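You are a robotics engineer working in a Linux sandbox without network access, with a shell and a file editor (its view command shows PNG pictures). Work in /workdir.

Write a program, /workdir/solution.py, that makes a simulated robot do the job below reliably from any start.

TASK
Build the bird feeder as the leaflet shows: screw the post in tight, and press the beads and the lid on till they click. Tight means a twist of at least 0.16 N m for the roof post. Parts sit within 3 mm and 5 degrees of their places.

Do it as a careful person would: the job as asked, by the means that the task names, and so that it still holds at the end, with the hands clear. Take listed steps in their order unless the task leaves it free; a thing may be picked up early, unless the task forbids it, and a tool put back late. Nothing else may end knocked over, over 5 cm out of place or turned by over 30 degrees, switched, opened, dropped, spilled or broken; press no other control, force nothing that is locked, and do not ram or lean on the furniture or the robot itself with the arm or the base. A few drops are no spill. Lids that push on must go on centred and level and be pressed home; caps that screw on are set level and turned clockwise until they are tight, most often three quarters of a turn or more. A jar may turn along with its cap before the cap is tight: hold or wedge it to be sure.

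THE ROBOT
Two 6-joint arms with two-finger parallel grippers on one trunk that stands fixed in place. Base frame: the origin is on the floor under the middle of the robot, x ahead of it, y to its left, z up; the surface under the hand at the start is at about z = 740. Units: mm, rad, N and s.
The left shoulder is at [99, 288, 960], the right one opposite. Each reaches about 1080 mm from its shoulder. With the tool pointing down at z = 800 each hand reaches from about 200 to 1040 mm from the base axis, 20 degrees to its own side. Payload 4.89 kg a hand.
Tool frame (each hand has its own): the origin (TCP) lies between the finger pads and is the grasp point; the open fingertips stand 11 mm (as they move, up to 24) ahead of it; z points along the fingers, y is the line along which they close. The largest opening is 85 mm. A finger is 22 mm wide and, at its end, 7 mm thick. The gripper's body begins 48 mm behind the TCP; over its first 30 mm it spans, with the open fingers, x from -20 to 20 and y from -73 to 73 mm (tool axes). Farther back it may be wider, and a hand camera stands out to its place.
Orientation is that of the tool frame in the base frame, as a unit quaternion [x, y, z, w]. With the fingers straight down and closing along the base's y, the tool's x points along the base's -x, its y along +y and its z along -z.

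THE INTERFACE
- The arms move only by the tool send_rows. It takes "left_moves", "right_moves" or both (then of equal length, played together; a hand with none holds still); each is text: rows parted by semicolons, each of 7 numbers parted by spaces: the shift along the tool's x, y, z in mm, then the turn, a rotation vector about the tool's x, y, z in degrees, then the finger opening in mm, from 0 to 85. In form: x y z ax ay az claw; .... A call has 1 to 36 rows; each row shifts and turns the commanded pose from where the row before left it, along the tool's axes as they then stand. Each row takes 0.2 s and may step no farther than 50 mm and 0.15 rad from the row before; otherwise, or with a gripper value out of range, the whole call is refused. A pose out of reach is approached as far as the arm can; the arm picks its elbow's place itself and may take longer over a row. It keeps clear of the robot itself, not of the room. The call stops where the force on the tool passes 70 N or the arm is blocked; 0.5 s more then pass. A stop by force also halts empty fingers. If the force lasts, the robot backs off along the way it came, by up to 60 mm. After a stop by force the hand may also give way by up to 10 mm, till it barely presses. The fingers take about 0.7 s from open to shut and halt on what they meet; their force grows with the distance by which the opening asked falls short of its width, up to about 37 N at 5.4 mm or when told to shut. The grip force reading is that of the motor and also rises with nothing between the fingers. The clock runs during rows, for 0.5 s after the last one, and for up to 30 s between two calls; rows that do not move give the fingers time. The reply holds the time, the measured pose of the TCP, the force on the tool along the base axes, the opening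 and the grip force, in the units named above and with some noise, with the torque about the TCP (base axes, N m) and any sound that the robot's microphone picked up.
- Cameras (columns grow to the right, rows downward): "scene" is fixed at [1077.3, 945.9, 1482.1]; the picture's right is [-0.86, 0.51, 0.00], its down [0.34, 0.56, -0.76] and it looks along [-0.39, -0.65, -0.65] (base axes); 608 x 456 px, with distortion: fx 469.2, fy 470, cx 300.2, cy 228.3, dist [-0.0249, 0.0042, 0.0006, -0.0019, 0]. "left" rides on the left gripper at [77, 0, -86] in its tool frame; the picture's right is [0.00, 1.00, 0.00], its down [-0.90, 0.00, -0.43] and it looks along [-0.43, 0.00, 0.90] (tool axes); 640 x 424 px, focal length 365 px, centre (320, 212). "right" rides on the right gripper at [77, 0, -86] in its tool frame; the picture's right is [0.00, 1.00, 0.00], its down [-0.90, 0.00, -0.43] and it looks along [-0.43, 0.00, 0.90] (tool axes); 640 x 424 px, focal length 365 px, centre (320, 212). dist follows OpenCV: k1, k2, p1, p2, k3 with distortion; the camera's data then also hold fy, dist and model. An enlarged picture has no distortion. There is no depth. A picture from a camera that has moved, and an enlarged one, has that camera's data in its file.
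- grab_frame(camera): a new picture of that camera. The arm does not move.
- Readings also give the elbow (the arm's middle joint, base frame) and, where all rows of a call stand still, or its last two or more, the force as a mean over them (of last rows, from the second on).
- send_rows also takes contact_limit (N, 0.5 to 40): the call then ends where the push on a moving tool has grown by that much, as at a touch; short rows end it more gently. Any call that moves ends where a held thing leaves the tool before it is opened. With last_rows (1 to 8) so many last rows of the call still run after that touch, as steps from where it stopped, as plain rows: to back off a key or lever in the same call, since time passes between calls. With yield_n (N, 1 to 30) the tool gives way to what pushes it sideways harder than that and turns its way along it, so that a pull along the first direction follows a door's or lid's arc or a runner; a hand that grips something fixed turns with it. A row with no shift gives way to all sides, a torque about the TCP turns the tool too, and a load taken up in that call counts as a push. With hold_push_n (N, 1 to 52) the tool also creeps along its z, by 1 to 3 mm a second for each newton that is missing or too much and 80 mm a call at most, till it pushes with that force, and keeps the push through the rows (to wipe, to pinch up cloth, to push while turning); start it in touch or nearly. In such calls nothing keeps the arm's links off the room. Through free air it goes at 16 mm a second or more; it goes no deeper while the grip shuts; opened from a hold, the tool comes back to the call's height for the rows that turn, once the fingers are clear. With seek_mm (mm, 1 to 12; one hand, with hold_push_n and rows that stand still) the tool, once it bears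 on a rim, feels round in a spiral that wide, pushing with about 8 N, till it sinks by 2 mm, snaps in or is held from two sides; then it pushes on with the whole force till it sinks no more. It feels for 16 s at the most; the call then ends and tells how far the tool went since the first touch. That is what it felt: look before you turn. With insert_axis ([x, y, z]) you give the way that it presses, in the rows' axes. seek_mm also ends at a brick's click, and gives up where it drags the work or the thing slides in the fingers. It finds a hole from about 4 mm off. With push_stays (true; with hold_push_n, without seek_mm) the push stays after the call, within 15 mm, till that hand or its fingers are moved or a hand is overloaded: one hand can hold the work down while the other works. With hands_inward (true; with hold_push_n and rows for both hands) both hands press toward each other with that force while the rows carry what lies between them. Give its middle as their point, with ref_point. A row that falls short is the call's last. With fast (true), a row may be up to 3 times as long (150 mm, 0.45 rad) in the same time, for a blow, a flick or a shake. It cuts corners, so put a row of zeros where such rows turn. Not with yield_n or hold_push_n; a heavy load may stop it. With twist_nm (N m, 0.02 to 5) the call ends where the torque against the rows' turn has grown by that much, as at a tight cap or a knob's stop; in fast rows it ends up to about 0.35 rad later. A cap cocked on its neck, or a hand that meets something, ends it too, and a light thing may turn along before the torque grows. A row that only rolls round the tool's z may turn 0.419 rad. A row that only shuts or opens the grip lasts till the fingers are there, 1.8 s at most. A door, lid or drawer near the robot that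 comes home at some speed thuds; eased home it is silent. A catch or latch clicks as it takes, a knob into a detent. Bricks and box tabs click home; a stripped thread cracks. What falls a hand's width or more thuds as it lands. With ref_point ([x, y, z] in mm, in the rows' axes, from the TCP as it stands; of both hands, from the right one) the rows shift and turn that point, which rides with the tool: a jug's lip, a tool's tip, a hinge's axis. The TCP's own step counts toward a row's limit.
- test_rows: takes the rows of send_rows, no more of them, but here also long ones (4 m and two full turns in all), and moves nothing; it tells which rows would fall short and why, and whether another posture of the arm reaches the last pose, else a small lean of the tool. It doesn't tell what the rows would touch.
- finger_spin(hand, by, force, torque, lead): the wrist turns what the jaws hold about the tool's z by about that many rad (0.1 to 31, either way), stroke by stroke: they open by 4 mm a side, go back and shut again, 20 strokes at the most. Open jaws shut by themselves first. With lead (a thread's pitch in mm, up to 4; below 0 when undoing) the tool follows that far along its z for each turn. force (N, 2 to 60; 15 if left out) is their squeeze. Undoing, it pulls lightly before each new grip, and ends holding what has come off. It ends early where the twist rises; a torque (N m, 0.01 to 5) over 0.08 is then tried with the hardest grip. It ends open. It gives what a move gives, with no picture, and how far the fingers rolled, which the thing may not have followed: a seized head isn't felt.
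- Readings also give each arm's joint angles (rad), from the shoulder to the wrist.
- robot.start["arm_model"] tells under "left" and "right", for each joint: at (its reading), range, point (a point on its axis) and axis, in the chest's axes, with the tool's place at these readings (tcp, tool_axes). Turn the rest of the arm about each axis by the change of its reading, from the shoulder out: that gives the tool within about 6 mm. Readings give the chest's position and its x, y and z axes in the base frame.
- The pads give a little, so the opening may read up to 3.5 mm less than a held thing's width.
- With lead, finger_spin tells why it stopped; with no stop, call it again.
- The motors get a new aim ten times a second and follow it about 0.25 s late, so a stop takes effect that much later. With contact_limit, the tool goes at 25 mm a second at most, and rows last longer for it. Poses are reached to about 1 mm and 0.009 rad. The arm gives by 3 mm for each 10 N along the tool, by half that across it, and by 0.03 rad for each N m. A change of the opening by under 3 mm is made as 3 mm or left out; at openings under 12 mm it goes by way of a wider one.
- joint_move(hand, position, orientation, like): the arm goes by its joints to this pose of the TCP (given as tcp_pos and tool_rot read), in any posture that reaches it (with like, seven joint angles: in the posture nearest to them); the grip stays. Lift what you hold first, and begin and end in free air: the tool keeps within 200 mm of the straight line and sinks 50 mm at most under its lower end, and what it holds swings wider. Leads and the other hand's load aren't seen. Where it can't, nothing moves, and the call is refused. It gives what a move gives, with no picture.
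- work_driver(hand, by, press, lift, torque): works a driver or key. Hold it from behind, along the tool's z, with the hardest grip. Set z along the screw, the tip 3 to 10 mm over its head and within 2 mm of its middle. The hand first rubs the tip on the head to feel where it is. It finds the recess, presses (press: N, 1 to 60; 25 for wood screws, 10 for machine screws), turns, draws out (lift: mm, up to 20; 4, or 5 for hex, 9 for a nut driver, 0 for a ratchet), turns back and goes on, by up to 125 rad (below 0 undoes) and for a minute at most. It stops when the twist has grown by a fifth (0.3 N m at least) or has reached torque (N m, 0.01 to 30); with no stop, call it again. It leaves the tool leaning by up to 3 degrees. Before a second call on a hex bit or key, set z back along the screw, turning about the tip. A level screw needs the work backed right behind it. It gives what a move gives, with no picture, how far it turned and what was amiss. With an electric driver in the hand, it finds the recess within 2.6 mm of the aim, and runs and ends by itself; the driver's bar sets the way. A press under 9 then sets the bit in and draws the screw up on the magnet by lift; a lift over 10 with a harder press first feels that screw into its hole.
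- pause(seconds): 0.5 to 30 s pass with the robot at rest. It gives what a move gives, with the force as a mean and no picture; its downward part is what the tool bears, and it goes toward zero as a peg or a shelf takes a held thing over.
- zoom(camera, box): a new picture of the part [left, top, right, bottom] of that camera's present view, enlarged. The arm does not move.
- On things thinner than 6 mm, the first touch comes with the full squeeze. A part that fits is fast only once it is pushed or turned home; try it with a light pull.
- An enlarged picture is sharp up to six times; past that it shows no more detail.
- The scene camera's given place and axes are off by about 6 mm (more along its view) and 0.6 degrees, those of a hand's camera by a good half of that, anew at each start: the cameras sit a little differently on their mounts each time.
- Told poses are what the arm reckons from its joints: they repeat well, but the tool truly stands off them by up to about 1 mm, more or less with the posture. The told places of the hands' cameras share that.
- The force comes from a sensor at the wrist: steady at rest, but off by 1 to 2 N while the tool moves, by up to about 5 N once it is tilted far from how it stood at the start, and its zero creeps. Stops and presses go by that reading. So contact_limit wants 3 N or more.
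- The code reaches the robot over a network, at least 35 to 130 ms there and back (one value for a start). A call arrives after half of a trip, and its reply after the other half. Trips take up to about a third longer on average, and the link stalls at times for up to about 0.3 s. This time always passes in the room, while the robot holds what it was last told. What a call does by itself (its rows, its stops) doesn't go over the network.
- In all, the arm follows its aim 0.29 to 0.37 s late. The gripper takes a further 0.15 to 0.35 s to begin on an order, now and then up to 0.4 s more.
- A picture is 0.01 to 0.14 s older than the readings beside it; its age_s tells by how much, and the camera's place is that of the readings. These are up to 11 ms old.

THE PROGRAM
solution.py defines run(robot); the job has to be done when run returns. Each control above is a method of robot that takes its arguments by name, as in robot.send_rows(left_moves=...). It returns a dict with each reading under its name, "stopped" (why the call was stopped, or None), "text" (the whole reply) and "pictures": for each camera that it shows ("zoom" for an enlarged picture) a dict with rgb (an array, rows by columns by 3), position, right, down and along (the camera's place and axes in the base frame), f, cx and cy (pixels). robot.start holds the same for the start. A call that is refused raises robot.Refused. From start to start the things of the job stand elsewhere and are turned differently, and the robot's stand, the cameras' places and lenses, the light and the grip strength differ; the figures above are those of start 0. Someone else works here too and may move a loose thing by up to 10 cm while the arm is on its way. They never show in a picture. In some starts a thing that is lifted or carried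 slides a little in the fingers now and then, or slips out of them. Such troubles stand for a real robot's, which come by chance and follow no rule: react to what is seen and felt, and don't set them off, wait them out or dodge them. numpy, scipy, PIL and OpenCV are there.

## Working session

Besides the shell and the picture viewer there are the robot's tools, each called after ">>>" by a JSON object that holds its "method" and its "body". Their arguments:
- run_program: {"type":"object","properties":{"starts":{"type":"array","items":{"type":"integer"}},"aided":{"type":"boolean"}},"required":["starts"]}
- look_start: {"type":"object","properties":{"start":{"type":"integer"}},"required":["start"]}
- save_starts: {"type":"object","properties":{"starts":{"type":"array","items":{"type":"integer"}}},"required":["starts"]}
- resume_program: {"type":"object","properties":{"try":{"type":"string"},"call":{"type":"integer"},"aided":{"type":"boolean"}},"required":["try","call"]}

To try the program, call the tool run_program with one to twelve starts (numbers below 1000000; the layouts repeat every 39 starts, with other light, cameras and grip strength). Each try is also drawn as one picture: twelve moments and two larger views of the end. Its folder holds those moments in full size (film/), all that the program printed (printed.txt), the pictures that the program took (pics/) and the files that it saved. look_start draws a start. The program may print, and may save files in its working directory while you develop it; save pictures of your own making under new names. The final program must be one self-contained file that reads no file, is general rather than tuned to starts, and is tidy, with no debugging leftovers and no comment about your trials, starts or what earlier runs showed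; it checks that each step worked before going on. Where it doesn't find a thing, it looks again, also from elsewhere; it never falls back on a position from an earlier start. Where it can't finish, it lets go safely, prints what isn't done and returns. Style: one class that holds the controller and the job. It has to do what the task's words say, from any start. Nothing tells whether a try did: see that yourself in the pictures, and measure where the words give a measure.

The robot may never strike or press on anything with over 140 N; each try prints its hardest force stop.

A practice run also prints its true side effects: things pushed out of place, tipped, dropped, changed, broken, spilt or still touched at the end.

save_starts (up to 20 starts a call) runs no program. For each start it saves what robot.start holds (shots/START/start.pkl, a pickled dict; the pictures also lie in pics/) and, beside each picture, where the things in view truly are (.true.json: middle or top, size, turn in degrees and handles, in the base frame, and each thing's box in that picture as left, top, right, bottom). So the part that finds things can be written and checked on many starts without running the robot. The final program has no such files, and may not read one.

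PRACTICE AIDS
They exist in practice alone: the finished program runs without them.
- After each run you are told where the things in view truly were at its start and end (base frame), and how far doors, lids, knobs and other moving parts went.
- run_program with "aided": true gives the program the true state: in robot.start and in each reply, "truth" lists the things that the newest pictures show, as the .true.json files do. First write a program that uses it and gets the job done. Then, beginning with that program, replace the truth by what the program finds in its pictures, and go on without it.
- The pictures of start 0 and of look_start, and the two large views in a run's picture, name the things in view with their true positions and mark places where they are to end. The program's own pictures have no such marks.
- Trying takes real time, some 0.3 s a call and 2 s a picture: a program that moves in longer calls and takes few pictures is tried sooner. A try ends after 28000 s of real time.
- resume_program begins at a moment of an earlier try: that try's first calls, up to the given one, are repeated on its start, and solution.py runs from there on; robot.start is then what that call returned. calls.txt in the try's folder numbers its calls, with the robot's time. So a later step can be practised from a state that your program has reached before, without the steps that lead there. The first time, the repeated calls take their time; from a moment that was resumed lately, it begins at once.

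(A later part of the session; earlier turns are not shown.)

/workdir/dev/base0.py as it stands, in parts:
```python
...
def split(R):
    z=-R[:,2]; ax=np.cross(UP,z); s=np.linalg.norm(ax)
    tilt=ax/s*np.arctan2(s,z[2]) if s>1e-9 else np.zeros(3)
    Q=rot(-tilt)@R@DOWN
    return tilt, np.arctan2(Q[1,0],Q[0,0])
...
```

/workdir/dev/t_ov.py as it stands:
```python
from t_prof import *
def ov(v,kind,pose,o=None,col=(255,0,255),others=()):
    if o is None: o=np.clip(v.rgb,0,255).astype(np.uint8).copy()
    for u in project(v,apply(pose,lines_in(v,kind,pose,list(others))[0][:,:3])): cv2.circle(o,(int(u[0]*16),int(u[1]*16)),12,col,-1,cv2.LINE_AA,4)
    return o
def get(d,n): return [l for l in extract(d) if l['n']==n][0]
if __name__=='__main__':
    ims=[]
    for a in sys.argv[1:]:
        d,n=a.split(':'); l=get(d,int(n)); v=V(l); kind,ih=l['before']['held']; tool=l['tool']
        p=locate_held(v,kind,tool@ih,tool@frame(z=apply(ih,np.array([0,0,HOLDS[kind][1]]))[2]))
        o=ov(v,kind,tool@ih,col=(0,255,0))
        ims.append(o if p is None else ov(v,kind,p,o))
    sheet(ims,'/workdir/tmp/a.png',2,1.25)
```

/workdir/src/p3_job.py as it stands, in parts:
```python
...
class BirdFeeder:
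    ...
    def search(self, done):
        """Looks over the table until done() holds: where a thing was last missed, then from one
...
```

```bash
cd /workdir; cat src/p4_work.py
```

```text
    # ------------------------------------------------------------ planning

    def strain(self, hand, tool, opening, part, lift):
        """How awkward it is to come down to a tool pose from lift mm above; inf if it can't be."""
        if joints_for(hand, raised(tool, lift)) is None:
            return np.inf
        found = self.room(hand, tool, opening, part)
        tips = apply(tool, skin("gripper", int(max(opening - PLAY, 0))))[:, 2].min()
        if found is None or found.min() < 1.5 or tips < TABLE + 0.3:
            return np.inf
        joints = joints_for(hand, tool)
        return (4 * ((1 - found / 15) ** 2).sum() + 8 * abs(tool[2, 1]) + 0.15 * abs(joints[5])
                + 2 * max(0.8 - joints[2], 0))

    def easiest(self, hand, part, poses, hold):
        """(strain, pose) of the best among the part's poses and their likes, held like this."""
        options = []
        for pose in poses:
            on_board = pose[2, 3] > TABLE + 5 and upright(pose)
            lift = TABLE + ENTRY[part.kind][0] + 15 - pose[2, 3] if on_board else HOVER
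            options += [(self.strain(hand, like @ hold, HOLDS[part.kind][0] + PLAY, part, lift), like)
                        for like in like_poses(part.kind, pose)]
        return min(options, key=lambda option: option[0], default=(np.inf, None))

    def plan(self, hand, part, targets, holds):
        """The best way to take a part for one of the targets, as (its pose, the hold), or None."""
        least, best = np.inf, None
        for cost, hold in holds:
            if cost < least:
                strain, pose = self.easiest(hand, part, [part.pose], hold)
                if cost + strain < least:
                    cost += strain + self.easiest(hand, part, targets, hold)[0]
                    if cost < least:
                        least, best = cost, (pose, hold)
        return best

    def free_seats(self, kind):
        seats = [frame(x, y, z, rz=heading) for x, y, z, heading in STEPS[kind]]
        return [self.board.pose @ seat for seat in seats
                if all(distance(seat, part.seat) > 5 for part in self.fitted(kind))]

    def free_spots(self, part, hand):
        """Open places among the parts' own, which this hand and the main one reach with ease."""
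        axes = [np.arange(axis.min(), axis.max(), 20) for axis in self.worktop.T]
        spots = np.array(list(product(*axes)))
        spots = spots[self.outside(spots) < -25]
        obstacles = [column for thing in self.others(part) for column in thing.columns]
        size = np.hypot(*skin(part.kind)[:, :2].T).max()
        costs = np.array([size + 70 - gaps(np.array([[*spot, TABLE]]), obstacles, size + 70).min()
                          for spot in spots]) * 4
        costs += 0.2 * np.linalg.norm(spots - part.pose[:2, 3], axis=1)
        for name in {hand, self.main}:
            reach = np.linalg.norm(spots - (ARM_BASE * MIRROR[name])[:2], axis=1)
            costs += np.maximum(np.abs(reach - 650) - 130, 0)
        chosen = []
        for spot in spots[np.argsort(costs)]:
            if len(chosen) < 8 and all(np.linalg.norm(spot - other) > 50 for other in chosen):
                chosen.append(spot)
        return chosen

    def open_poses(self, part, poses):
        obstacles = [column for thing in self.others(part) for column in thing.columns]
        return [pose for pose in poses
                if gaps(apply(pose, skin(part.kind)), obstacles, 15).min() >= 12]

    # ------------------------------------------------------------ taking and holding

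    def still_held(self):
        """Whether the part is still between the fingers. If not, its place is unknown."""
        if self.held is not None and abs(self.reading("opening") - HOLDS[self.held.kind][0]) > 5:
            self.lose_held()
        return self.held is not None

    def fetch(self, hand, part, targets, holds):
        """Picks a part up. None if this hand has no way to, else whether it now holds it."""
        width, chosen = HOLDS[part.kind][0], None
        for _ in range(4):
            if chosen is None:
                chosen = self.plan(hand, part, targets(), holds)
                if chosen is None:
                    return None
                self.put(part, chosen[0])
                self.use(hand)
                if hand not in self.calibrated and not self.calibrate(part):
                    return False
            self.opening[hand] = width + PLAY
            hover = raised(part.pose @ chosen[1], HOVER)
            if not self.travel(hover):
                return False
            if not among(part, self.observe(self.look())):
                self.forget(part)
                return False
            if on_side(part.pose) and part.pose[:3, 2] @ chosen[0][:3, 2] < 0:
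                chosen = None
                continue
            goal = part.pose @ chosen[1]
            if self.strain(hand, goal, width + PLAY, part, HOVER) == np.inf:
                chosen = None
            elif distance(goal, hover) < 15:
                break
        else:
            return False
        near = raised(goal, 35)
        self.send(straight(self.tool, near, 20) + straight(near, goal, 4) + [goal], contact_limit=6)
        if self.tool[2, 3] > goal[2, 3] + 3:
            self.rise(HOVER)
            return False
        in_hand = inverse(self.tool) @ part.pose
        self.fingers(0)
        self.held, part.in_hand = part, inverse(chosen[1])
        part.in_hand[[0, 2], 3] = in_hand[[0, 2], 3]
        if self.still_held():
            self.rise(CARRY)
            if self.still_held():
                return True
        self.fingers(width + PLAY)
        self.rise(HOVER)
        return False

    def measure_hold(self):
        """Sees how the held part lies in the fingers."""
        part, tool = self.held, self.tool
        pose = tool @ part.in_hand
        width, height, _ = HOLDS[part.kind]
        small = part.kind in ("bead", "spool", "cup")
        view = self.look(middle_of(part.kind, pose), 3 * width) if small else self.look()
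        grip = tool @ frame(z=apply(part.in_hand, np.array([0, 0, height]))[2])
        pose = locate_held(view, part.kind, pose, grip)
        if pose is not None:
            part.in_hand = inverse(tool) @ pose
        return pose is not None

    def let_go(self, pose, lift):
        part, self.held = self.held, None
        self.put(part, pose)
        self.fingers(HOLDS[part.kind][0] + PLAY)
        self.rise(lift)

    def set_down(self, targets):
        """Stands the held part on the table at the best of the targets."""
        part = self.held
        for _ in range(3):
            strain, pose = self.easiest(self.hand, part, self.open_poses(part, targets),
                                        inverse(part.in_hand))
            if strain == np.inf or not self.still_held():
                return False
            arrived = self.travel(raised(pose @ inverse(part.in_hand), CARRY))
            if not self.still_held():
                return False
            self.measure_hold()
            self.observe(self.look())
            if arrived and self.open_poses(part, [pose]):
                self.settle(raised(pose @ inverse(part.in_hand), 6))
                if self.lower(20, force=3) and self.still_held():
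                    self.let_go(pose, HOVER + 20)
                    self.observe(self.look())
                    part.doubted = self.dropped
                    return True
                self.rise(CARRY)
                targets = [target for target in targets if distance(target, pose) > 40]
        return False

    def rearrange(self, part):
        """Stands a part up, or brings it to an open place. None if neither hand has a way to."""
        kind, standing = part.kind, upright(part.pose)
        if kind in BOXES and not standing:
            return None
        hands = sorted(MIRROR, key=lambda name: name != self.main)
        for stand, hand in product((True,) if standing else (True, False), hands):
            spots = self.free_spots(part, hand)
            if stand:
                headings = np.arange(0, 180, 30) * DEG if kind in BOXES else (0,)
                targets = [resting(kind, spot, 0, turn) for spot, turn in product(spots, headings)]
                holds = grasps(kind, LEANS) if standing else side_grasps(kind, (45, 40, 50, 35, 55, 25))
            else:
                base = (ARM_BASE * MIRROR[self.main])[:2]
                targets = [resting(kind, spot, RESTS[kind][0], np.arctan2(*(spot - base)[::-1]) + turn * DEG)
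                           for spot, turn in product(spots, (100, -100, 140, -140))]
                holds = (side_grasps(kind, (90, 75, 105, 60)) + end_grasps(kind) if on_side(part.pose)
                         else side_grasps(kind, (135, 130, 140, 125)))
            targets = self.open_poses(part, targets)
            holding = self.fetch(hand, part, lambda: targets, holds)
            if holding is not None:
                part.moved = True
                return holding and self.set_down(targets)
        return None

    def nudge(self, part):
        """Pushes a part into the open with the shut fingertips. A rail on its edge is tipped over."""
        middle, size = middle_of(part.kind, part.pose), size_of(part.kind)
        points = apply(part.pose, skin(part.kind)) - middle
        obstacles = [column for thing in self.others(part) for column in thing.columns]
        tipping = part.kind in BOXES and not upright(part.pose)
        length = 25 if tipping else 30 + size / 3
        lengthwise = part.pose[:, 0 if part.kind in BOXES else 2]
        options = []
        for turn, side in product((90, -90) if tipping else range(0, 360, 15), (90, -90)):
            heading = np.arctan2(lengthwise[1], lengthwise[0]) + turn * DEG
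            way, across = frame(rz=heading)[:3, :2].T
            back = (points @ way)[np.abs(points @ across) < 11].min()
            tips = middle + way * (back - 13) + [0, 0, 5 if tipping else points[:, 2].min() + 3]
            start = pointing(tips, heading + side * DEG) @ frame(z=-fingertip(0))
            end = frame(*way * (length + 6)) @ start
            front = middle + points[points @ way > 0] + [0, 0, 3]
            room = [gaps(front + way * by, obstacles, 30).min() for by in np.linspace(0, length, 6)]
            outside = self.outside(middle + way * length)
            strain = max(self.strain(self.main, tool, 0, part, HOVER) for tool in (start, end))
            if min(room) > min(room[0], 3) - 2 and strain < np.inf:
                options.append((strain - room[-1] + max(outside + 40, 0), start, end))
        if not options:
            return False
        _, start, end = min(options, key=lambda option: option[0])
        self.use(self.main)
        if not self.travel(raised(start, HOVER)):
            return False
        self.fingers(0)
        if not self.lower(HOVER, 4, 6):
            self.move(end, 4, contact_limit=8)
        self.rise(HOVER)
        self.forget(part)
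        return True

    def make_way(self, part):
        """Where the main hand has no way with a part: looks again, then moves the part, then
        whatever stands close to it or to the board, and pushes it if all that is no help."""
        if not part.failures and upright(part.pose):
            for thing in (self.board, part):
                self.overlook(thing.pose[:3, 3], away=330)
            return False
        stuck = not part.moved or not upright(part.pose)
        gap = [gaps(apply(thing.pose, skin(thing.kind)), (part if stuck else self.board).columns, 60).min()
               for thing in self.loose()]
        for apart, thing in sorted(zip(gap, self.loose()), key=lambda pair: (pair[1] is not part, pair[0])):
            if stuck if thing is part else apart < 60 and not thing.moved:
                done = self.rearrange(thing)
                if done is not None:
                    return done
        return stuck and self.nudge(part)

    # ------------------------------------------------------------ fitting

    def lookout(self, over):
        """The tool pose at or near this one that shows most of the board past the held part."""
        part, options, best = self.held, [], (-np.inf, None)
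        for back, side, up in product((0, 120, 240), (0, 90, -90, 160, -160, 230, -230), (0, 35, 70)):
            tool = frame(*over[:3, 1] * side + np.cross([0, 0, back], over[:3, 1])) @ raised(over, up)
            cost = (np.linalg.norm([back, side, up]) + distance(tool, self.tool) / 4) / 2000
            options.append((cost, 18 if back or side else 0, tool))
        for cost, room, tool in sorted(options, key=lambda option: option[0]):
            if best[0] < 1.25 - cost and self.elbow_room(tool) > room:
                self.put(part, tool @ part.in_hand)
                view = imagined_view(tool, self.reading("opening"))
                share = lines_in(view, "board", self.board.pose, self.others(self.board))[1]
                merit = min(share, 0.25) + (share > 0.12) - cost
                best = max(best, (merit, tool), key=lambda option: option[0])
        return best[1]

    def take_aim(self, seat, above):
        """Brings the held part over its seat, and measures both the part and the board."""
        part = self.held
        for _ in range(4):
            before = self.board.pose
            tool = self.lookout(raised(before @ seat @ inverse(part.in_hand), above))
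            if tool is None:
                return False
            arrived = self.travel(tool)
            if not self.still_held():
                return False
            measured = arrived and self.measure_hold()
            if not among(self.board, self.observe(self.look())):
                self.overlook(before[:3, 3], away=350)
            elif measured and np.abs(self.board.pose - before)[:2, 3].max() < 12:
                over = raised(self.board.pose @ seat @ inverse(part.in_hand), above)
                return distance(over, self.tool) < 20 or self.travel(over)
        return False

    def set_on(self, part):
        """Lowers the held part onto a free seat as far as it goes by itself. Returns that seat."""
        strain, pose = self.easiest(self.hand, part, self.free_seats(part.kind), inverse(part.in_hand))
        if strain == np.inf:
            return None
        seat = inverse(self.board.pose) @ pose
        entry, short = ENTRY[part.kind]
        drop = entry - seat[2, 3]
        for _ in range(4):
            if not self.take_aim(seat, drop + 12):
                return None
            goal = self.board.pose @ seat @ inverse(part.in_hand)
            self.settle(raised(goal, drop + 3))
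            heights = np.r_[drop + 2:drop - 4:-1, drop - 4:short + 7:-3, short + 5:short - 7:-1]
            for force in (4, 10, None):
                left = self.tool[2, 3] - goal[2, 3]
                if force is None:
                    self.send([self.tool] * 2, hold_push_n=10, seek_mm=4,
                              insert_axis=(-self.tool[2, :3]).tolist())
                elif self.send([raised(self.tool, height - left) for height in heights
                                if height < left], contact_limit=force):
                    break
                if not self.still_held():
                    return None
                if -5 < self.tool[2, 3] - goal[2, 3] - short < 2.5:
                    return seat
            self.rise(drop + 8 + goal[2, 3] - self.tool[2, 3])
        return None

    def twist(self, axis):
        """The torque on the tool about an upright axis; it grows against a clockwise turn."""
        lever = (self.tool[:3, 3] - axis[:3, 3]) / 1000
        return (self.reading("torque") + np.cross(lever, self.reading("ft_force")))[2]

    def bear_down(self, force):
        for _ in range(3):
            missing = force - self.reading("ft_force")[2]
            if missing > 2:
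                self.move(raised(self.tool, -0.35 * missing), 1.0)

    def swings(self, axis, step, limit):
        """Tool poses ever further round an upright axis, for as long as the arm can follow."""
        poses = []
        while len(poses) * abs(step) < limit:
            pose = shifted(self.tool, axis, [0, 0, 0, 0, 0, step * (len(poses) + 1)])
            found = self.room(self.hand, pose, 40)
            if found is None or found.min() < 4:
                break
            poses.append(pose)
        return poses

    def screw_in(self, post):
        """Turns the post clockwise till it is tight. A push keeps the board from turning along."""
        axis, level = frame(*middle_of("post", self.tool @ post.in_hand)), self.tool[2, 3]
        turned, zero = 0.0, self.twist(axis)
        while turned < 16 * np.pi and self.still_held():
            self.bear_down(8)
            stroke = self.swings(axis, -0.08, 2 * np.pi)[:-6] or [self.tool]
            if self.send([raised(pose, -0.08 * LEAD * k) for k, pose in enumerate(stroke)],
                         twist_nm=0.08):
                turned += 0.08 * max(len(stroke), 10)
            else:
                turned += 1
                self.bear_down(10)
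                for _ in range(14):
                    self.send(self.swings(axis, -2.5 * DEG, 2 * DEG) * 2 or [self.tool])
                    if self.twist(axis) - zero > TIGHT:
                        return True
            self.fingers(HOLDS["post"][0] + PLAY)
            self.move(raised(self.tool, level - min(turned * LEAD, 5) - self.tool[2, 3]))
            self.send(self.swings(axis, 0.13, 2 * np.pi) or [self.tool])
            zero = self.twist(axis)
            self.fingers(0)
        return False

    def press_home(self, part):
        """Presses on a part with the shut fingertips till it clicks."""
        top = apply(part.pose, np.array([0, 0, height_of(part.kind) + ENTRY[part.kind][1]]))
        tools = [(lean, pointing(top, yaw, lean) @ frame(x=-9.5 * (lean > 0), z=-fingertip(0)))
                 for lean, yaw in product(np.arange(0, 41, 10) * DEG, np.arange(-180, 180, 15) * DEG)]
        costs = [6 * lean + self.strain(self.hand, tool, 0, part, 30) for lean, tool in tools]
        if min(costs) == np.inf:
            return False
        on_board = inverse(self.board.pose) @ tools[int(np.argmin(costs))][1]
        for force in (24, 32, 40):
            self.travel(raised(self.board.pose @ on_board, 30))
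            self.fingers(0)
            self.observe(self.look())
            self.settle(raised(self.board.pose @ on_board, 4))
            self.lower(10 + 0.3 * force, force=force)
            self.rise(35)
            if "snap" in self.heard:
                return True
        return False

    def in_place(self, part):
        """Looks whether a part sits where it was fitted."""
        view = self.look()
        self.observe(view)
        others = self.others(part)
        pose = refine([view], part.kind, part.pose, frame(*middle_of(part.kind, part.pose)),
                      [2, 2, 1, 0, 0, 0.01 * (part.kind in BOXES)], others, (5, 3, 2))[0]
        share, score = judge(view, part.kind, pose, others)
        return share < 0.2 or (score > 0.8 * GOOD_FIT[part.kind] and distance(pose, part.pose) < 3)

    def mount_part(self, part):
        """Takes one part from the table to its seat. None if the main hand can't do that."""
        kind = part.kind
        if not upright(part.pose):
            return None
        holding = self.fetch(self.main, part, lambda: self.free_seats(kind), grasps(kind, LEANS))
        if not holding:
            return holding
        self.heard = ""
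        seat = self.set_on(part)
        if seat is None:
            return False
        if kind == "post" and not self.screw_in(part):
            self.let_go(self.board.pose @ seat, HOVER)
            raise RuntimeError("the post does not get tight")
        part.seat = seat
        self.let_go(self.board.pose @ seat, max(ENTRY[kind][0] - seat[2, 3] + 15, HOVER))
        if not self.in_place(part) or (kind in ("bead", "lid") and not self.press_home(part)):
            self.forget(part)
            return False
        return True

    def put_away(self):
        """Leaves whatever the hand still holds on the table."""
        if self.still_held():
            part = self.held
            self.put(part, self.tool @ part.in_hand)
            spots = self.free_spots(part, self.hand)
            turns = np.arange(0, 180, 30) * DEG if part.kind in BOXES else (0,)
            self.set_down([frame(*spot, TABLE, rz=turn) for spot, turn in product(spots, turns)])
        if self.still_held():
            self.lower(self.tool[2, 3] - TABLE, 4)
            self.fingers(self.reading("opening") + PLAY)
            self.lose_held()
            self.rise(HOVER)

    def do_step(self, kind):
        for _ in range(len(STEPS[kind]) + 12):
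            if not self.free_seats(kind):
                break
            if not self.search(lambda: kind not in self.missing() or self.find_fallen(kind)):
                raise RuntimeError(f"a {kind} is not to be seen")
            part = min(self.loose(kind), key=lambda p: (p.failures, distance(p.pose, self.board.pose)))
            if part.doubted and not self.examine(kind, middle_of(kind, part.pose), part):
                continue
            done = self.mount_part(part)
            if not (self.make_way(part) if done is None else done):
                self.put_away()
                part.failures, part.doubted = part.failures + 1, True
        if self.free_seats(kind):
            raise RuntimeError(f"a {kind} could not be fitted")

    def build(self):
        try:
            self.get_bearings()
            for kind in STEPS:
                self.do_step(kind)
            self.park()
        except (RuntimeError, self.robot.Refused) as trouble:
            self.put_away()
            undone = [kind for kind in STEPS if len(self.fitted(kind)) < len(STEPS[kind])]
            print(f"Stopped: {trouble}. Not fitted: {', '.join(undone)}.")
        else:
            print("The bird feeder is built.")


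def run(robot):
    BirdFeeder(robot).build()
```

```bash
cd /workdir/dev; for f in harness.py hook_drop.py rec.sh summ.py lg.sh at.py extract.py t_look.py t_clue.py ed.py replay.py mkresume.py ../build.py; do echo "#### $f"; cat $f; done
```

```text
#### harness.py
import pickle, time, traceback, functools, os
import numpy as np
def fmt(v):
    if isinstance(v,np.ndarray) and v.shape==(4,4):
        t=np.degrees(np.arccos(np.clip(v[2,2],-1,1)))
        return '<%.1f %.1f %.1f y%.1f t%.1f>'%(*v[:3,3],np.degrees(np.arctan2(v[1,1],v[0,1]))-90,t)
    if isinstance(v,np.ndarray): return str(v.round(2).tolist()) if v.size<12 else 'arr'
    if hasattr(v,'kind'): return v.kind+fmt(v.pose)
    if isinstance(v,(list,tuple)): return '['+','.join(fmt(x) for x in v)+']' if len(v)<4 else '[%d]'%len(v)
    if isinstance(v,(float,np.floating)): return '%.2f'%v
    if hasattr(v,'camera'): return 'view'
    if callable(v): return 'f'
    return str(v)
class Rec:
    def __init__(s,robot,log):
        s.r=robot; s.start=robot.start; s.Refused=robot.Refused; s.calls=[]; s.log=log
    def __getattr__(s,n):
        def f(**kw):
            r=getattr(s.r,n)(**kw); s.calls.append((n,kw,r))
            if 'time' in r and n=='send_rows':
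                h='left' if 'left_moves' in kw else 'right'
                ex=[l for l in r['text'].split('\n') if not l.startswith(('left_','right_','chest','time')) and 'joints allow' not in l]
                s.log('#%d %s t%.0f n%d %s p%s F%s T%s o%.1f %s'%(len(s.calls),h[0],r['time'],kw[h+'_moves'].count(';')+1,{k:v for k,v in kw.items() if 'moves' not in k} or '',r[h+'_tcp_pos'],r[h+'_ft_force'],r[h+'_torque'][2],r[h+'_opening'],' | '.join(ex)[:400]))
            else: s.log('#%d %s'%(len(s.calls),n))
            return r
        return f
class Replay:
    class Refused(Exception): pass
        s.start,s.calls=pickle.load(open(path,'rb')); s.i=0
        p=path.replace('calls.pkl','resumed.pkl'); s.state=pickle.load(open(p,'rb')) if os.path.exists(p) else None
    def __getattr__(s,n):
        def f(**kw):
            if s.i>=len(s.calls): raise SystemExit('end of record')
            m,k,r=s.calls[s.i]; s.i+=1
            if m!=n or set(k)!=set(kw): raise SystemExit('diverged at %d: %s %s'%(s.i,m,n))
            return r
        return f
TRACED='nudge examine find_fallen get_bearings search overlook calibrate do_step mount_part fetch plan rearrange set_down set_on take_aim measure_hold screw_in press_home in_place put_away make_way lose_held add forget park'.split()
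def instrument(G,robot,logname='log.txt',save=True):
    f=open(logname,'w'); depth=[0]
    def log(*a): print(' '*depth[0]+' '.join(map(str,a)),file=f,flush=True)
    C=G['BirdFeeder']; rec=Rec(robot,log)
    class D(C): pass
    def wrap(n):
        m=getattr(C,n)
        def g(self,*a,**k):
            log('>'+n,*[fmt(x) for x in a]); depth[0]+=1; t=time.process_time()
            before=self.held.in_hand.copy() if n=='measure_hold' else None
            try: r=m(self,*a,**k)
            finally: depth[0]-=1
            ex=''
            if n=='measure_hold':
                d=self.held.in_hand; ex='%s d%s rot%s'%(self.held.kind,(d[:3,3]-before[:3,3]).round(2).tolist(),np.degrees(G['turn_of'](d@np.linalg.inv(before))).round(1).tolist())
            if n=='calibrate': ex=fmt(self.mount[self.hand]*[1,1,1,57.3,57.3,57.3,100])+fmt(a[0])
            if n=='examine' and r:
                p=a[2] if len(a)>2 and a[2] else self.things[-1]; ex='#%d %s %s t%.0f'%(len(rec.calls),p.kind,G['middle_of'](p.kind,p.pose).round().astype(int).tolist(),np.degrees(np.arccos(min(p.pose[2,2],1))))
            if n in('take_aim','in_place'): ex=fmt(self.board)
            if n=='get_bearings': ex='\n'.join([' ']+['   T '+fmt(t)+' %.2f'%t.blur for t in self.things])
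            if n not in('add','forget','park','overlook'): log('<'+n,fmt(r),ex or '#%d'%len(rec.calls),'(%.1fs)'%(time.process_time()-t))
            return r
        setattr(D,n,g)
    for n in TRACED:
        if hasattr(C,n): wrap(n)
    L=[]
    def state(s): return dict(things=[(t.kind,t.pose.copy(),t.seat is not None,t is s.held) for t in s.things],held=s.held and (s.held.kind,s.held.in_hand.copy()))
    def view_of(s,p):
        import sys
        if L: L[-1]['after']=state(s)
        L.append(dict(n=len(rec.calls),picture=p,tool=s.tool,opening=s.reading('opening'),white=s.white[s.hand],mount=s.mount[s.hand].copy(),hand=s.hand,by=sys._getframe(2).f_code.co_name,before=state(s)))
        return C.view_of(s,p)
    D.view_of=view_of
    st=robot.state if isinstance(robot,Replay) else None
    if not isinstance(robot,Replay) and robot.start['time']>0:
        st=pickle.load(open('/workdir/tmp/resume.pkl','rb')); pickle.dump(st,open('resumed.pkl','wb'))
    if st:
        import types
        rec.start=dict(robot.start,pictures={h:dict(rgb=np.zeros((9,9,3),np.uint8)) for h in('left','right')})
    job=D(rec); job.log=log
    if st: job.__dict__.update(st); job.get_bearings=lambda:None
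    if os.path.exists('/workdir/dev/hook.py'): exec(open('/workdir/dev/hook.py').read(),dict(G,job=job,D=D,C=C,log=log,robot=rec))
    def go():
        try: job.build()
        except Exception:
            import sys; log(traceback.format_exc()); sys.tracebacklimit=0; raise
        finally:
            log('END cpu %.0f'%time.process_time())
            if save:
                pickle.dump((robot.start,rec.calls),open('calls.pkl','wb'))
                L[-1]['after']=state(job)
                pickle.dump([{k:v for k,v in l.items() if k!='picture'} for l in L],open('states.pkl','wb'))
    return job,go
#### hook_drop.py
# practice only: opens the fingers somewhere in a carry, to exercise the recovery
import os
rng=np.random.default_rng(int(robot.start['left_tcp_pos'][0]*10)+int(os.environ.get('X',0))+SEED)
plan={'rows':None}; count={}
fetch0=D.fetch
def fetch(self,hand,part,targets,holds):
    plan['rows']=None
    if part.kind in PROB and count.get(part.kind,0)<len(STEPS[part.kind]) and rng.random()<PROB[part.kind]:
        plan['rows']=rng.choice([0.0,rng.random(),rng.random(),rng.random()])
    return fetch0(self,hand,part,targets,holds)
D.fetch=fetch
def send(self,poses,**options):
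    if self.held is None or plan['rows'] is None or options or len(poses)<4 or (plan['rows']>0 and len(poses)<6):
        return C.send(self,poses,**options)
    k=max(int(plan['rows']*len(poses))-2,1); plan['rows']=None; kind=self.held.kind
    count[kind]=count.get(kind,0)+1
    rows=[]; poses=poses[:k+4]
    for i,(a,b) in enumerate(zip([self.tool]+poses,poses)):
        st=inverse(a)@b; rows.append(' '.join('%.3f'%x for x in (*st[:3,3],*turn_of(st)/DEG,HOLDS[kind][0]+14 if i>=k else 0)))
    for i in range(0,len(rows),36): self.now.update(robot.send_rows(**{self.hand+'_moves':';'.join(rows[i:i+36])}))
    log('FORCED left the tool',kind,'at',poses[min(k+2,len(poses)-1)][:3,3].round())
    self.lose_held(); C.send(self,[self.tool]); return False
D.send=send
NAME={'spool':'spool','bead':'bead','cup':'cup','post':'post','lid':'lid','long rail':'rail','short rail':'rail'}
ex0=D.examine
def examine(self,kind,point,known=None):
    n=len(robot.calls); r=ex0(self,kind,point,known)
    for _,_,rep in robot.calls[n:][::-1]:
        if rep.get('truth'):
            tr=rep['truth']; tr=sum(tr.values(),[]) if isinstance(tr,dict) else tr
            log('TRUTH',[(t['name'],t.get('centre'),t.get('tilt'),t.get('yaw')) for t in tr if NAME[kind] in t['name'] and np.linalg.norm(np.array(t.get('centre',t.get('top')))[:2]-point[:2])<90])
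            break
    return r
D.examine=examine
#### rec.sh
#!/bin/bash
for d in /workdir/runs/$1*; do echo "== $(basename $d) $(cat $d/printed.txt | cut -c1-80)"; grep -E "left the tool|TRUTH|<examine|>rearrange|<rearrange|<nudge|=False|<(in_place|set_on|press_home|set_down) (False|None)|Error" $d/log.txt | sed -E 's/^ +//; s/ \(([0-9.]+)s\)$/ \1s/; s/FORCED left the tool/DROP/; s/<examine/ex/; s/TRUTH \[\(?/ T /; s/(thread|wooden|seed|roof|pot) //g; s/\.0([],)])/\1/g' | tr -d "'" | cut -c1-120 | awk '/^ T /{printf "%s",$0; next}{printf "\n%s",$0}'; echo; done
#### summ.py
import sys,re,glob
for d in sorted(sum((glob.glob(f'/workdir/runs/{a}*') for a in sys.argv[1:]),[])):
    L=open(d+'/log.txt').read().split('\n'); ev=[]; kind=''; n=''; lastT=''
    for l in L:
        s=l.strip()
        m=re.match(r'#(\d+)',s)
        if m: n=m.group(1)
        if s.startswith('>mount_part'): kind=s[12:].split('<')[0]
        m=re.search(r' T(-?[\d.]+) o',s)
        if m: lastT=m.group(1)
        if s.startswith('<screw_in'): ev.append(f'screw#{n} T{lastT} {s.split()[1]}')
        if 'left the tool' in s: ev.append(f'DROP {kind}#{n}')
        elif 'thud' in s or 'crack' in s: ev.append(f'NOISE#{n}')
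        if 'seek_mm' in s:
            m=re.search(r'touch: (\[.*?\])',s); ev.append(f'seek {kind}#{n}'+(m.group(1).replace(' ','') if m else '')+('' if 'it sank' in s else ' '+s.split('hand): ')[-1][:40]))
        elif 'stopped in' in s and 'left the tool' not in s and 'changed by as much' not in s and 'twist' not in s and 'torque' not in s: ev.append(f'STOP#{n} '+s.split('hand): ')[-1][:40])
        m=re.match(r'<(fetch|take_aim|measure_hold|in_place|press_home|set_down|calibrate|search|set_on|screw_in) (False|None)',s)
        if m: ev.append(f'{m.group(1)}={m.group(2)} {kind}#{n}')
        if s.startswith('>rearrange'): ev.append('rearr '+s[11:].split('<')[0]+'#'+n)
        if 'Traceback' in s: ev.append('CRASH')
    print(d.split('/')[-1],L[-2],'|','; '.join(ev),'|',open(d+'/printed.txt').read().strip()[:100])
#### lg.sh
#!/bin/bash
# usage: lg.sh run [from-pattern] : condensed log
f=/workdir/runs/$1/log.txt
awk -v p="$2" 'BEGIN{on=(p=="")} p!="" && $0~p {on=1} on' $f | grep -vE "^ *(>park|>search|<search True|>measure_hold|>in_place|>set_on|>take_aim|>plan|>fetch|#[0-9]+ (grab|zoom))" | sed -E 's/stopped in row ([0-9]+) \((left|right) hand\): /STOP\1 /; s/the force on the tool changed by as much as was asked.*/touch/; s/ \([0-9.]+s\)$//' | cut -c1-${W:-150}
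#### at.py
"""job_at(run, n): the controller as it stood after look n of that run, with the present code"""
from t_look import *
def job_at(d,n,when='after'):
    start,calls=pickle.load(open(f'/workdir/runs/{d}/calls.pkl','rb'))
    L=extract(d); l=[l for l in L if l['n']<=n][-1]
    j=BirdFeeder(SimpleNamespace(start=start))
    for _,_,r in calls[:n]:
        if 'left_tcp_pos' in r: j.now.update(r)
    def load(st):
        j.things=[]
        for k,p,f,h in st['things']:
            t=j.add(k,p,0.5,SimpleNamespace(eye=np.zeros(3)))
            if k=='board': j.board=t
            if k=='leaflet': j.leaflet=t
            t.f=f
            if h: j.held=t; t.in_hand=st['held'][1]
        for t in j.things:
            if t.f: t.seat=inverse(j.board.pose)@t.pose
    first=[x for x in L if x['by']=='calibrate'][0]
    load(first['before']); j.held=None
    j.worktop=np.vstack([apply(t.pose,pieces(t.kind)[0])[:,:2] for t in j.things if t.kind not in ('post','lid','leaflet')])
    load(l[when]); j.hand=l['hand']; j.main=first['hand']; j.calibrated={j.main}; j.mount[j.hand]=l['mount']
    return j
#### extract.py
"""replays a run with its own solution.py and stores every look with the state before/after it"""
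import sys,pickle,copy,os; sys.path.insert(0,'/workdir/dev')
import harness,numpy as np
import functools
@functools.lru_cache(2)
def extract(d):
    out=f'/workdir/runs/{d}/looks.pkl'
    if os.path.exists(out): return pickle.load(open(out,'rb'))
    st=f'/workdir/runs/{d}/states.pkl'
    if os.path.exists(st):
        start,calls=pickle.load(open(f'/workdir/runs/{d}/calls.pkl','rb')); L=pickle.load(open(st,'rb'))
        for l in L: l['picture']=start['pictures'][l['hand']] if l['n']==0 else list(calls[l['n']-1][2]['pictures'].values())[0]
        return L
    G={}; exec(open(f'/workdir/runs/{d}/solution.py').read(),G)
    r=harness.Replay(f'/workdir/runs/{d}/calls.pkl'); C=G['BirdFeeder']; L=[]
    def state(s): return dict(things=[(t.kind,t.pose.copy(),t.seat is not None,t is s.held) for t in s.things],held=s.held and (s.held.kind,s.held.in_hand.copy()))
    class D(C):
        def view_of(s,p):
            if L: L[-1]['after']=state(s)
            L.append(dict(n=r.i,picture=p,tool=s.tool,opening=s.reading('opening'),white=s.white[s.hand],mount=s.mount[s.hand].copy(),hand=s.hand,by=sys._getframe(2).f_code.co_name,before=state(s),run=d))
            return C.view_of(s,p)
    j=D(r)
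    try: j.build()
    except SystemExit as e: print(d,e)
    L[-1]['after']=state(j)
    pickle.dump(L,open(out,'wb')); return L
if __name__=='__main__':
    for d in sys.argv[1:]: print(d,len(extract(d)))
#### t_look.py
from t_ov import *
def things(l,when="before"):
    T=[SimpleNamespace(kind=k,pose=p,fit=f,held=h,seat=None) for k,p,f,h in l[when]["things"]]
    B=[t for t in T if t.kind=="board"]
    for t in T:
        if t.fit: t.seat=inverse(B[0].pose)@t.pose
    return T
if __name__=='__main__':
    ims=[]
    for a in sys.argv[1:]:
        d,n=a.split(':'); l=get(d,int(n)); v=V(l); T=things(l); o=None
        if l['before']['held']:
            for t in T:
                if t.held: t.pose=l['tool']@l['before']['held'][1]
        for t in T:
            oth=[x for x in T if x is not t]
            o=ov(v,t.kind,t.pose,o,(0,255,0) if t.kind=='board' else (255,0,255),oth)
            sh,sc=judge(v,t.kind,t.pose,oth) if t.kind!='leaflet' else (0,0)
            if t.kind=='board': print(a,t.kind,'%.2f %.2f'%(sh,sc))
        ims.append(o)
    sheet(ims,'/workdir/tmp/a.png',2 if len(ims)<5 else 3,1.2 if len(ims)<5 else .9)
#### t_clue.py
from at import *
ims=[]
for a in sys.argv[1:]:
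    d,n,kind=a.split(':'); l=get(d,int(n)); v=V(l); o=np.clip(v.rgb,0,255).astype(np.uint8).copy()
    T=[t for t in things(l,'after') if not(t.kind==kind and kind=='long rail')]
    o[strays(v,kind,T)]=(0,255,0)
    for p in clues(v,kind,T):
        u=project(v,p); cv2.circle(o,(int(u[0]),int(u[1])),8,(255,0,255),2)
    ims.append(o)
sheet(ims,'/workdir/tmp/a.png',2 if len(ims)<5 else 3,.8)
#### ed.py
G,Vn,J,W=('/workdir/src/%s.py'%n for n in ('p1_geometry','p2_vision','p3_job','p4_work'))
def sub(f,a,b,n=1):
    s=open(f).read(); assert s.count(a)>=1,(f,a); open(f,'w').write(s.replace(a,b) if n==0 else s.replace(a,b,n))
def cut(f,a,b,new):
    s=open(f).read(); i=s.index(a); j=s.index(b,i); open(f,'w').write(s[:i]+new+s[j:])
#### replay.py
import sys; sys.path.insert(0,'/workdir/dev')
import harness
G={}; exec(compile(open('/workdir/dev/feeder.py').read(),'/workdir/dev/feeder.py','exec'),G)
for d in sys.argv[1:]:
    r=harness.Replay(f'/workdir/runs/{d}/calls.pkl')
    job,go=harness.instrument(G,r,'/workdir/tmp/replay.txt',False)
    try: go(); print(d,'ended',r.i)
    except SystemExit as e: print(d,e)
#### mkresume.py
"""mkresume.py RUN KIND [nth mount_part] : stores the job's state at the start of that step"""
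import sys,pickle; sys.path.insert(0,'/workdir/dev')
import harness
d,kind=sys.argv[1:3]; nth=int(sys.argv[3]) if len(sys.argv)>3 else 1
G={}; exec(open(f'/workdir/runs/{d}/solution.py').read(),G)
r=harness.Replay(f'/workdir/runs/{d}/calls.pkl'); C=G['BirdFeeder']; n=[0]
class D(C):
    def mount_part(s,part):
        n[0]+=part.kind==kind
        if n[0]==nth:
            st={k:v for k,v in s.__dict__.items() if k not in('robot','log')}; st['wide_views']=[]
            pickle.dump(st,open(f'/workdir/tmp/state_{d}_{kind.replace(" ","")}{nth}.pkl','wb')); print('call',r.i,f'state_{d}_{kind.replace(" ","")}{nth}.pkl'); raise SystemExit
        return C.mount_part(s,part)
j=D(r)
if r.state: j.__dict__.update(r.state); j.get_bearings=lambda:None
j.build()
#### ../build.py
import sys
s=''.join(open(f'/workdir/src/{n}.py').read() for n in ('p1_geometry','p2_vision','p3_job','p4_work'))
open('/workdir/dev/feeder.py','w').write(s)
if 'final' not in sys.argv:
    s+='''

def run(robot):
    import sys; sys.path.insert(0,'/workdir/dev')
    import harness
    harness.instrument(globals(),robot)[1]()
'''
open('/workdir/solution.py','w').write(s)
```

```bash
cd /workdir; ls runs/026_start15 | head -20; grep -n "force" runs/026_start15/calls.txt | head; grep -n -i "stop" runs/026_start15/printed.txt | head -20
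```

```text
calls.pkl
calls.txt
film
film.png
log.txt
pics
printed.txt
solution.py
states.pkl
1:Stopped: a bead is not to be seen. Not fitted: bead, lid.
```

```bash
cd /workdir; grep -n -E "stopped in" runs/026_start15/log.txt | grep -v "changed by as much" | cut -c1-330 | head -20
```

```text
149:   #78 l t243 n36 {'twist_nm': 0.08} p[787.0, 256.0, 863.3] F[-0.7, 0.6, 0.5] T-0.11 o25.9 stopped in row 15 (left hand): the torque grew by the amount asked; the commanded pose is now the measured one
256:   #121 l t341 n2 {'hold_push_n': 10, 'seek_mm': 4, 'insert_axis': [0.3599844781684236, -0.0006160726965785124, 0.9329580890545085]} p[828.3, 225.0, 802.7] F[0.5, -1.5, 1.4] T-0.01 o47.5 the left tool went since the first touch: [1.6, -0.2, -6.7] | stopped in row 2 (left hand): it sank and bears again, or is held from two si
686:   #291 l t844 n9 {'contact_limit': 8} p[680.3, 113.9, 779.8] F[1.0, -0.9, 2.7] T0.0 o5.9 stops so far: 1, the hardest at 70 N | stopped in row 9 (left hand): the force on the tool passed its limit at 70 N (the readings are from after the stop); the commanded pose is now the measured one
1222:   #503 l t1558 n3  p[619.2, -39.5, 808.8] F[1.3, -0.2, 0.1] T-0.03 o0.0 stops so far: 1, the hardest at 70 N | stopped in row 3 (left hand): the held thing left the tool; the commanded pose is now the measured one
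1621:    #676 l t2029 n36  p[507.0, 23.0, 809.1] F[0.6, 0.0, 0.3] T0.01 o0.0 stops so far: 1, the hardest at 70 N | stopped in row 8 (left hand): the held thing left the tool; the commanded pose is now the measured one
```

```bash
cd /workdir; sed -n 640,700p runs/026_start15/log.txt | cut -c1-250; grep -n "^291\|^290\|^289" runs/026_start15/calls.txt | cut -c1-700
```

```text
  <find_fallen True #272 (15.0s)
 <search True #272 (16.6s)
 >mount_part long rail<670.6 103.3 749.2 y-210.3 t89.1>
 <mount_part None #272 (0.0s)
 >make_way long rail<670.6 103.3 749.2 y-210.3 t89.1>
  >rearrange long rail<670.6 103.3 749.2 y-210.3 t89.1>
  <rearrange None #272 (0.0s)
  >rearrange bead<681.1 139.7 740.0 y0.0 t0.0>
   >fetch left bead<681.1 139.7 740.0 y0.0 t0.0> f [21]
    >plan left bead<681.1 139.7 740.0 y0.0 t0.0> [8] [21]
    <plan [<681.1 139.7 740.0 y45.0 t0.0>,<-0.0 0.0 27.0 y0.0 t180.0>] #272 (0.3s)
    >park
    #273 l t802 n32  p[680.6, 140.0, 821.7] F[0.4, -0.2, 0.7] T0.01 o32.1 
    #274 grab_frame
    #275 l t806 n11 {'contact_limit': 6} p[681.3, 139.5, 767.2] F[0.4, -0.5, 0.8] T0.0 o32.1 
    #276 l t807 n1  p[681.3, 139.5, 767.1] F[0.3, -0.5, 0.6] T0.01 o21.6 
    #277 l t808 n3  p[681.5, 139.4, 806.5] F[0.7, -1.0, 0.7] T-0.02 o21.6 
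   <fetch True #277 (0.9s)
   >set_down [8]
    #278 l t817 n36  p[723.3, 408.8, 831.4] F[0.4, -0.6, 0.5] T0.0 o21.6 
    #279 l t821 n17  p[880.0, 492.3, 809.1] F[0.3, -0.6, 0.5] T-0.01 o21.6 
    >measure_hold
     #280 zoom
    <measure_hold True bead d[0.27, 0.02, 0.21] rot[0.0, 0.0, 0.0] (0.1s)
    #281 grab_frame
    #282 l t824 n6  p[879.1, 494.6, 773.8] F[0.8, -0.8, 0.7] T0.01 o21.6 
    #283 l t826 n5  p[879.2, 494.1, 773.1] F[0.6, -1.0, 1.0] T0.01 o21.6 
    #284 l t828 n22 {'contact_limit': 3} p[879.4, 494.5, 767.1] F[0.6, -0.7, 1.1] T0.01 o21.6 stopped in row 9 (left hand): the force on the tool changed by as much as was asked; the commanded pose now lies on the row's line, as far along as the tool
    #285 l t829 n1  p[879.4, 494.5, 767.1] F[0.5, -0.7, 0.3] T0.01 o32.1 
    #286 l t831 n5  p[879.0, 494.0, 842.0] F[0.4, -0.3, 0.6] T-0.01 o32.1 
    #287 grab_frame
   <set_down True #287 (2.1s)
  <rearrange True #287 (3.0s)
 <make_way True #287 (3.0s)
 >search f
 <search True #287 (0.0s)
 >mount_part long rail<671.1 102.6 749.2 y-210.3 t89.1>
 <mount_part None #287 (0.0s)
 >make_way long rail<671.1 102.6 749.2 y-210.3 t89.1>
  >rearrange long rail<671.1 102.6 749.2 y-210.3 t89.1>
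  <rearrange None #287 (0.0s)
  >nudge long rail<671.1 102.6 749.2 y-210.3 t89.1>
   >park
   #288 l t836 n21  p[662.2, 93.0, 832.8] F[0.4, -0.2, 0.7] T0.02 o32.1 
   #289 l t838 n1  p[662.2, 93.1, 832.6] F[0.4, -0.6, 0.7] T0.03 o0.0 
   #290 l t842 n15 {'contact_limit': 6} p[662.8, 92.8, 778.4] F[0.2, -0.5, 1.0] T0.01 o0.0 
   #291 l t844 n9 {'contact_limit': 8} p[680.3, 113.9, 779.8] F[1.0, -0.9, 2.7] T0.0 o5.9 stops so far: 1, the hardest at 70 N | stopped in row 9 (left hand): the force on the tool passed its limit at 70 N (the readings are from after the stop); the 
   #292 l t846 n4  p[680.3, 114.2, 834.3] F[0.4, -0.1, 0.6] T-0.01 o0.0 stops so far: 1, the hardest at 70 N
   >forget long rail<671.1 102.6 749.2 y-210.3 t89.1>
  <nudge True #292 (0.1s)
 <make_way True #292 (0.1s)
 >search f
  >find_fallen long rail
  <find_fallen False #292 (0.0s)
  >overlook [671.08, 102.61, 740.0] 0 480
   >park
   #293 l t849 n15  p[535.0, 172.6, 1082.0] F[1.3, -0.6, 0.4] T0.01 o84.8 stops so far: 1, the hardest at 70 N
   #294 grab_frame
  >find_fallen long rail
   >examine long rail [675.75, 140.28, 760.0] None
    >park
289:289 838.0 s send_rows
290:290 841.6 s send_rows
291:291 843.9 s send_rows
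```

```bash
cd /workdir; python3 - <<'E'
import glob,re,os
for d in sorted(glob.glob('runs/0*')):
    f=d+'/log.txt'
    if not os.path.exists(f): continue
    L=open(f).read().split('\n'); kind=''; ev=[]; carries=0
    for i,l in enumerate(L):
        s=l.strip()
        if s.startswith('>fetch'): kind=' '.join(s.split('<')[0].split()[2:])
        if s.startswith('<fetch True'): carries+=1
        if 'left the tool' in s and 'FORCED' not in s:
            m=re.search(r'#(\d+).* n(\d+).*p(\[.*?\]).*row (\d+)',s); ev.append(f'{kind}#{m.group(1)} r{m.group(4)}/{m.group(2)} {m.group(3)}')
    if ev: print(d[5:],carries,'; '.join(ev),'|',open(d+'/printed.txt').read().strip()[:50])
E
ls runs | wc -l; ls runs | tr '\n' ' '
```

```text
017_start14 3 cup#160 r4/4 [691.1, 77.0, 847.7] | Stopped: a cup could not be fitted. Not fitted: cu
018_start0 24 long rail#217 r4/4 [502.0, 2.8, 823.2]; bead#382 r16/21 [529.7, 136.4, 858.2] | Stopped: a bead could not be fitted. Not fitted: b
018_start1 16 long rail#403 r4/4 [821.6, 324.1, 824.0]; long rail#485 r15/17 [798.7, 76.4, 931.4]; long rail#493 r4/7 [794.8, 67.5, 885.7] | Stopped: a long rail could not be fitted. Not fitt
018_start8 21 short rail#216 r7/18 [551.8, -31.3, 975.5]; bead#274 r9/16 [432.6, 53.5, 1062.0]; bead#527 r16/16 [558.9, 200.5, 1082.6] | Stopped: a bead is not to be seen. Not fitted: bea
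019_start2 8 lid#173 r4/21 [886.9, 373.6, 927.2] | The bird feeder is built.
022_start2 10 bead#107 r7/10 [404.8, 102.6, 860.6] | 
024_start2 9 spool#56 r4/4 [452.2, 147.0, 822.5] | 
026_start15 26 short rail#503 r3/3 [619.2, -39.5, 808.8]; bead#676 r8/36 [507.0, 23.0, 809.1] | Stopped: a bead is not to be seen. Not fitted: bea
59
001_start0 003_start17 004_start0 005_start0 006_start0 007_start0 008_start17 009_start17 010_start17 011_start17 012_start17 013_start17 014_start1 014_start13 014_start14 014_start3 015_start17 016_start0 016_start14 016_start17 016_start3 017_start0 017_start14 017_start17 017_start3 018_start0 018_start1 018_start2 018_start8 019_start2 020_start2 021_start1 021_start10 021_start3 021_start4 021_start5 021_start6 021_start7 021_start9 022_start12 022_start15 022_start2 022_start7 023_start11 023_start15 023_start16 023_start2 024_start12 024_start15 024_start2 024_start7 025_start11 025_start15 025_start16 025_start2 026_start11 026_start15 026_start16 026_start2 
```

```bash
cd /workdir/dev; python3 t_look.py 026_start15:270 026_start15:272 026_start15:296 026_start15:300 2>&1 | tail -5; sed -n 700,760p ../runs/026_start15/log.txt | cut -c1-170 | grep -vE "park|search"
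```

```text
026_start15:270 board 0.60 0.53
026_start15:272 board 0.12 0.48
026_start15:296 board 0.55 0.59
026_start15:300 board 0.26 0.37
    #295 l t853 n12  p[618.1, 166.2, 921.4] F[1.2, 0.4, 0.7] T-0.02 o84.8 stops so far: 1, the hardest at 70 N
    #296 zoom
    #297 l t858 n21  p[670.0, 77.3, 921.9] F[0.9, -0.4, 0.3] T0.04 o84.8 stops so far: 1, the hardest at 70 N
    #298 zoom
    #299 l t866 n36  p[720.6, 185.0, 921.4] F[0.1, -1.0, 0.9] T-0.02 o84.8 stops so far: 1, the hardest at 70 N
    #300 zoom
   <examine False #300 (12.4s)
   TRUTH [('long rail', [692.0, 129.0, 749.0], 90, -37.0)]
  <find_fallen False #300 (12.4s)
  >overlook [966.05, 616.71, 740.0] 0 480
   #301 l t885 n29  p[818.6, 584.5, 1082.9] F[1.0, -0.3, 1.1] T0.03 o84.8 stops so far: 1, the hardest at 70 N
   #302 grab_frame
  >find_fallen long rail
  <find_fallen False #302 (0.0s)
  >overlook [378.87, 52.43, 740.0] 0 480
   #303 l t892 n24  p[278.6, 166.8, 1084.7] F[1.6, -0.1, 1.1] T-0.03 o84.8 stops so far: 1, the hardest at 70 N
   #304 grab_frame
  >find_fallen long rail
   >examine long rail [663.55, 148.89, 760.0] None
    #305 l t897 n18  p[606.0, 174.7, 921.1] F[1.3, 0.0, 0.7] T0.01 o84.8 stops so far: 1, the hardest at 70 N
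    #306 zoom
    #307 l t902 n21  p[659.2, 85.6, 922.2] F[1.2, -0.4, 0.4] T0.07 o84.8 stops so far: 1, the hardest at 70 N
    #308 zoom
    #309 l t910 n36  p[707.7, 194.6, 921.6] F[0.3, -1.0, 0.8] T-0.02 o84.8 stops so far: 1, the hardest at 70 N
    #310 zoom
    >add long rail <687.4 124.2 749.0 y-216.8 t84.3> 0.00 view
   <examine True #310 long rail [691, 129, 750] t84 (12.3s)
   TRUTH [('long rail', [692.0, 129.0, 749.0], 90, -37.0)]
  <find_fallen True #310 (12.3s)
 >mount_part long rail<687.4 124.2 749.0 y-216.8 t84.3>
 <mount_part None #310 (0.0s)
 >make_way long rail<687.4 124.2 749.0 y-216.8 t84.3>
  >rearrange long rail<687.4 124.2 749.0 y-216.8 t84.3>
  <rearrange None #310 (0.0s)
  >nudge long rail<687.4 124.2 749.0 y-216.8 t84.3>
   #311 l t928 n21  p[679.4, 113.6, 833.3] F[0.7, -0.8, 0.7] T0.02 o84.8 stops so far: 1, the hardest at 70 N
   #312 l t930 n1  p[679.5, 113.6, 833.8] F[0.7, -0.9, 0.8] T0.01 o0.0 stops so far: 1, the hardest at 70 N
   #313 l t933 n15 {'contact_limit': 6} p[679.1, 113.6, 778.8] F[0.8, -0.4, 0.6] T0.02 o0.0 stops so far: 1, the hardest at 70 N
   #314 l t936 n9 {'contact_limit': 8} p[697.9, 138.6, 780.1] F[0.4, -1.7, 2.8] T0.02 o0.0 stops so far: 1, the hardest at 70 N
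   #315 l t937 n4  p[697.8, 139.0, 833.8] F[1.0, -0.4, 0.6] T0.0 o0.0 stops so far: 1, the hardest at 70 N
   >forget long rail<687.4 124.2 749.0 y-216.8 t84.3>
  <nudge True #315 (0.0s)
 <make_way True #315 (0.0s)
  >find_fallen long rail
  <find_fallen False #315 (0.0s)
  >overlook [687.4, 124.22, 740.0] 0 480
   #316 l t941 n15  p[548.9, 188.8, 1082.4] F[1.2, -0.4, 0.6] T0.01 o85.3 stops so far: 1, the hardest at 70 N
   #317 grab_frame
  >find_fallen long rail
   >examine long rail [687.8, 160.75, 760.0] None
    #318 l t946 n12  p[630.2, 184.8, 921.7] F[0.6, 0.3, 0.8] T0.0 o85.3 stops so far: 1, the hardest at 70 N
    #319 zoom
```

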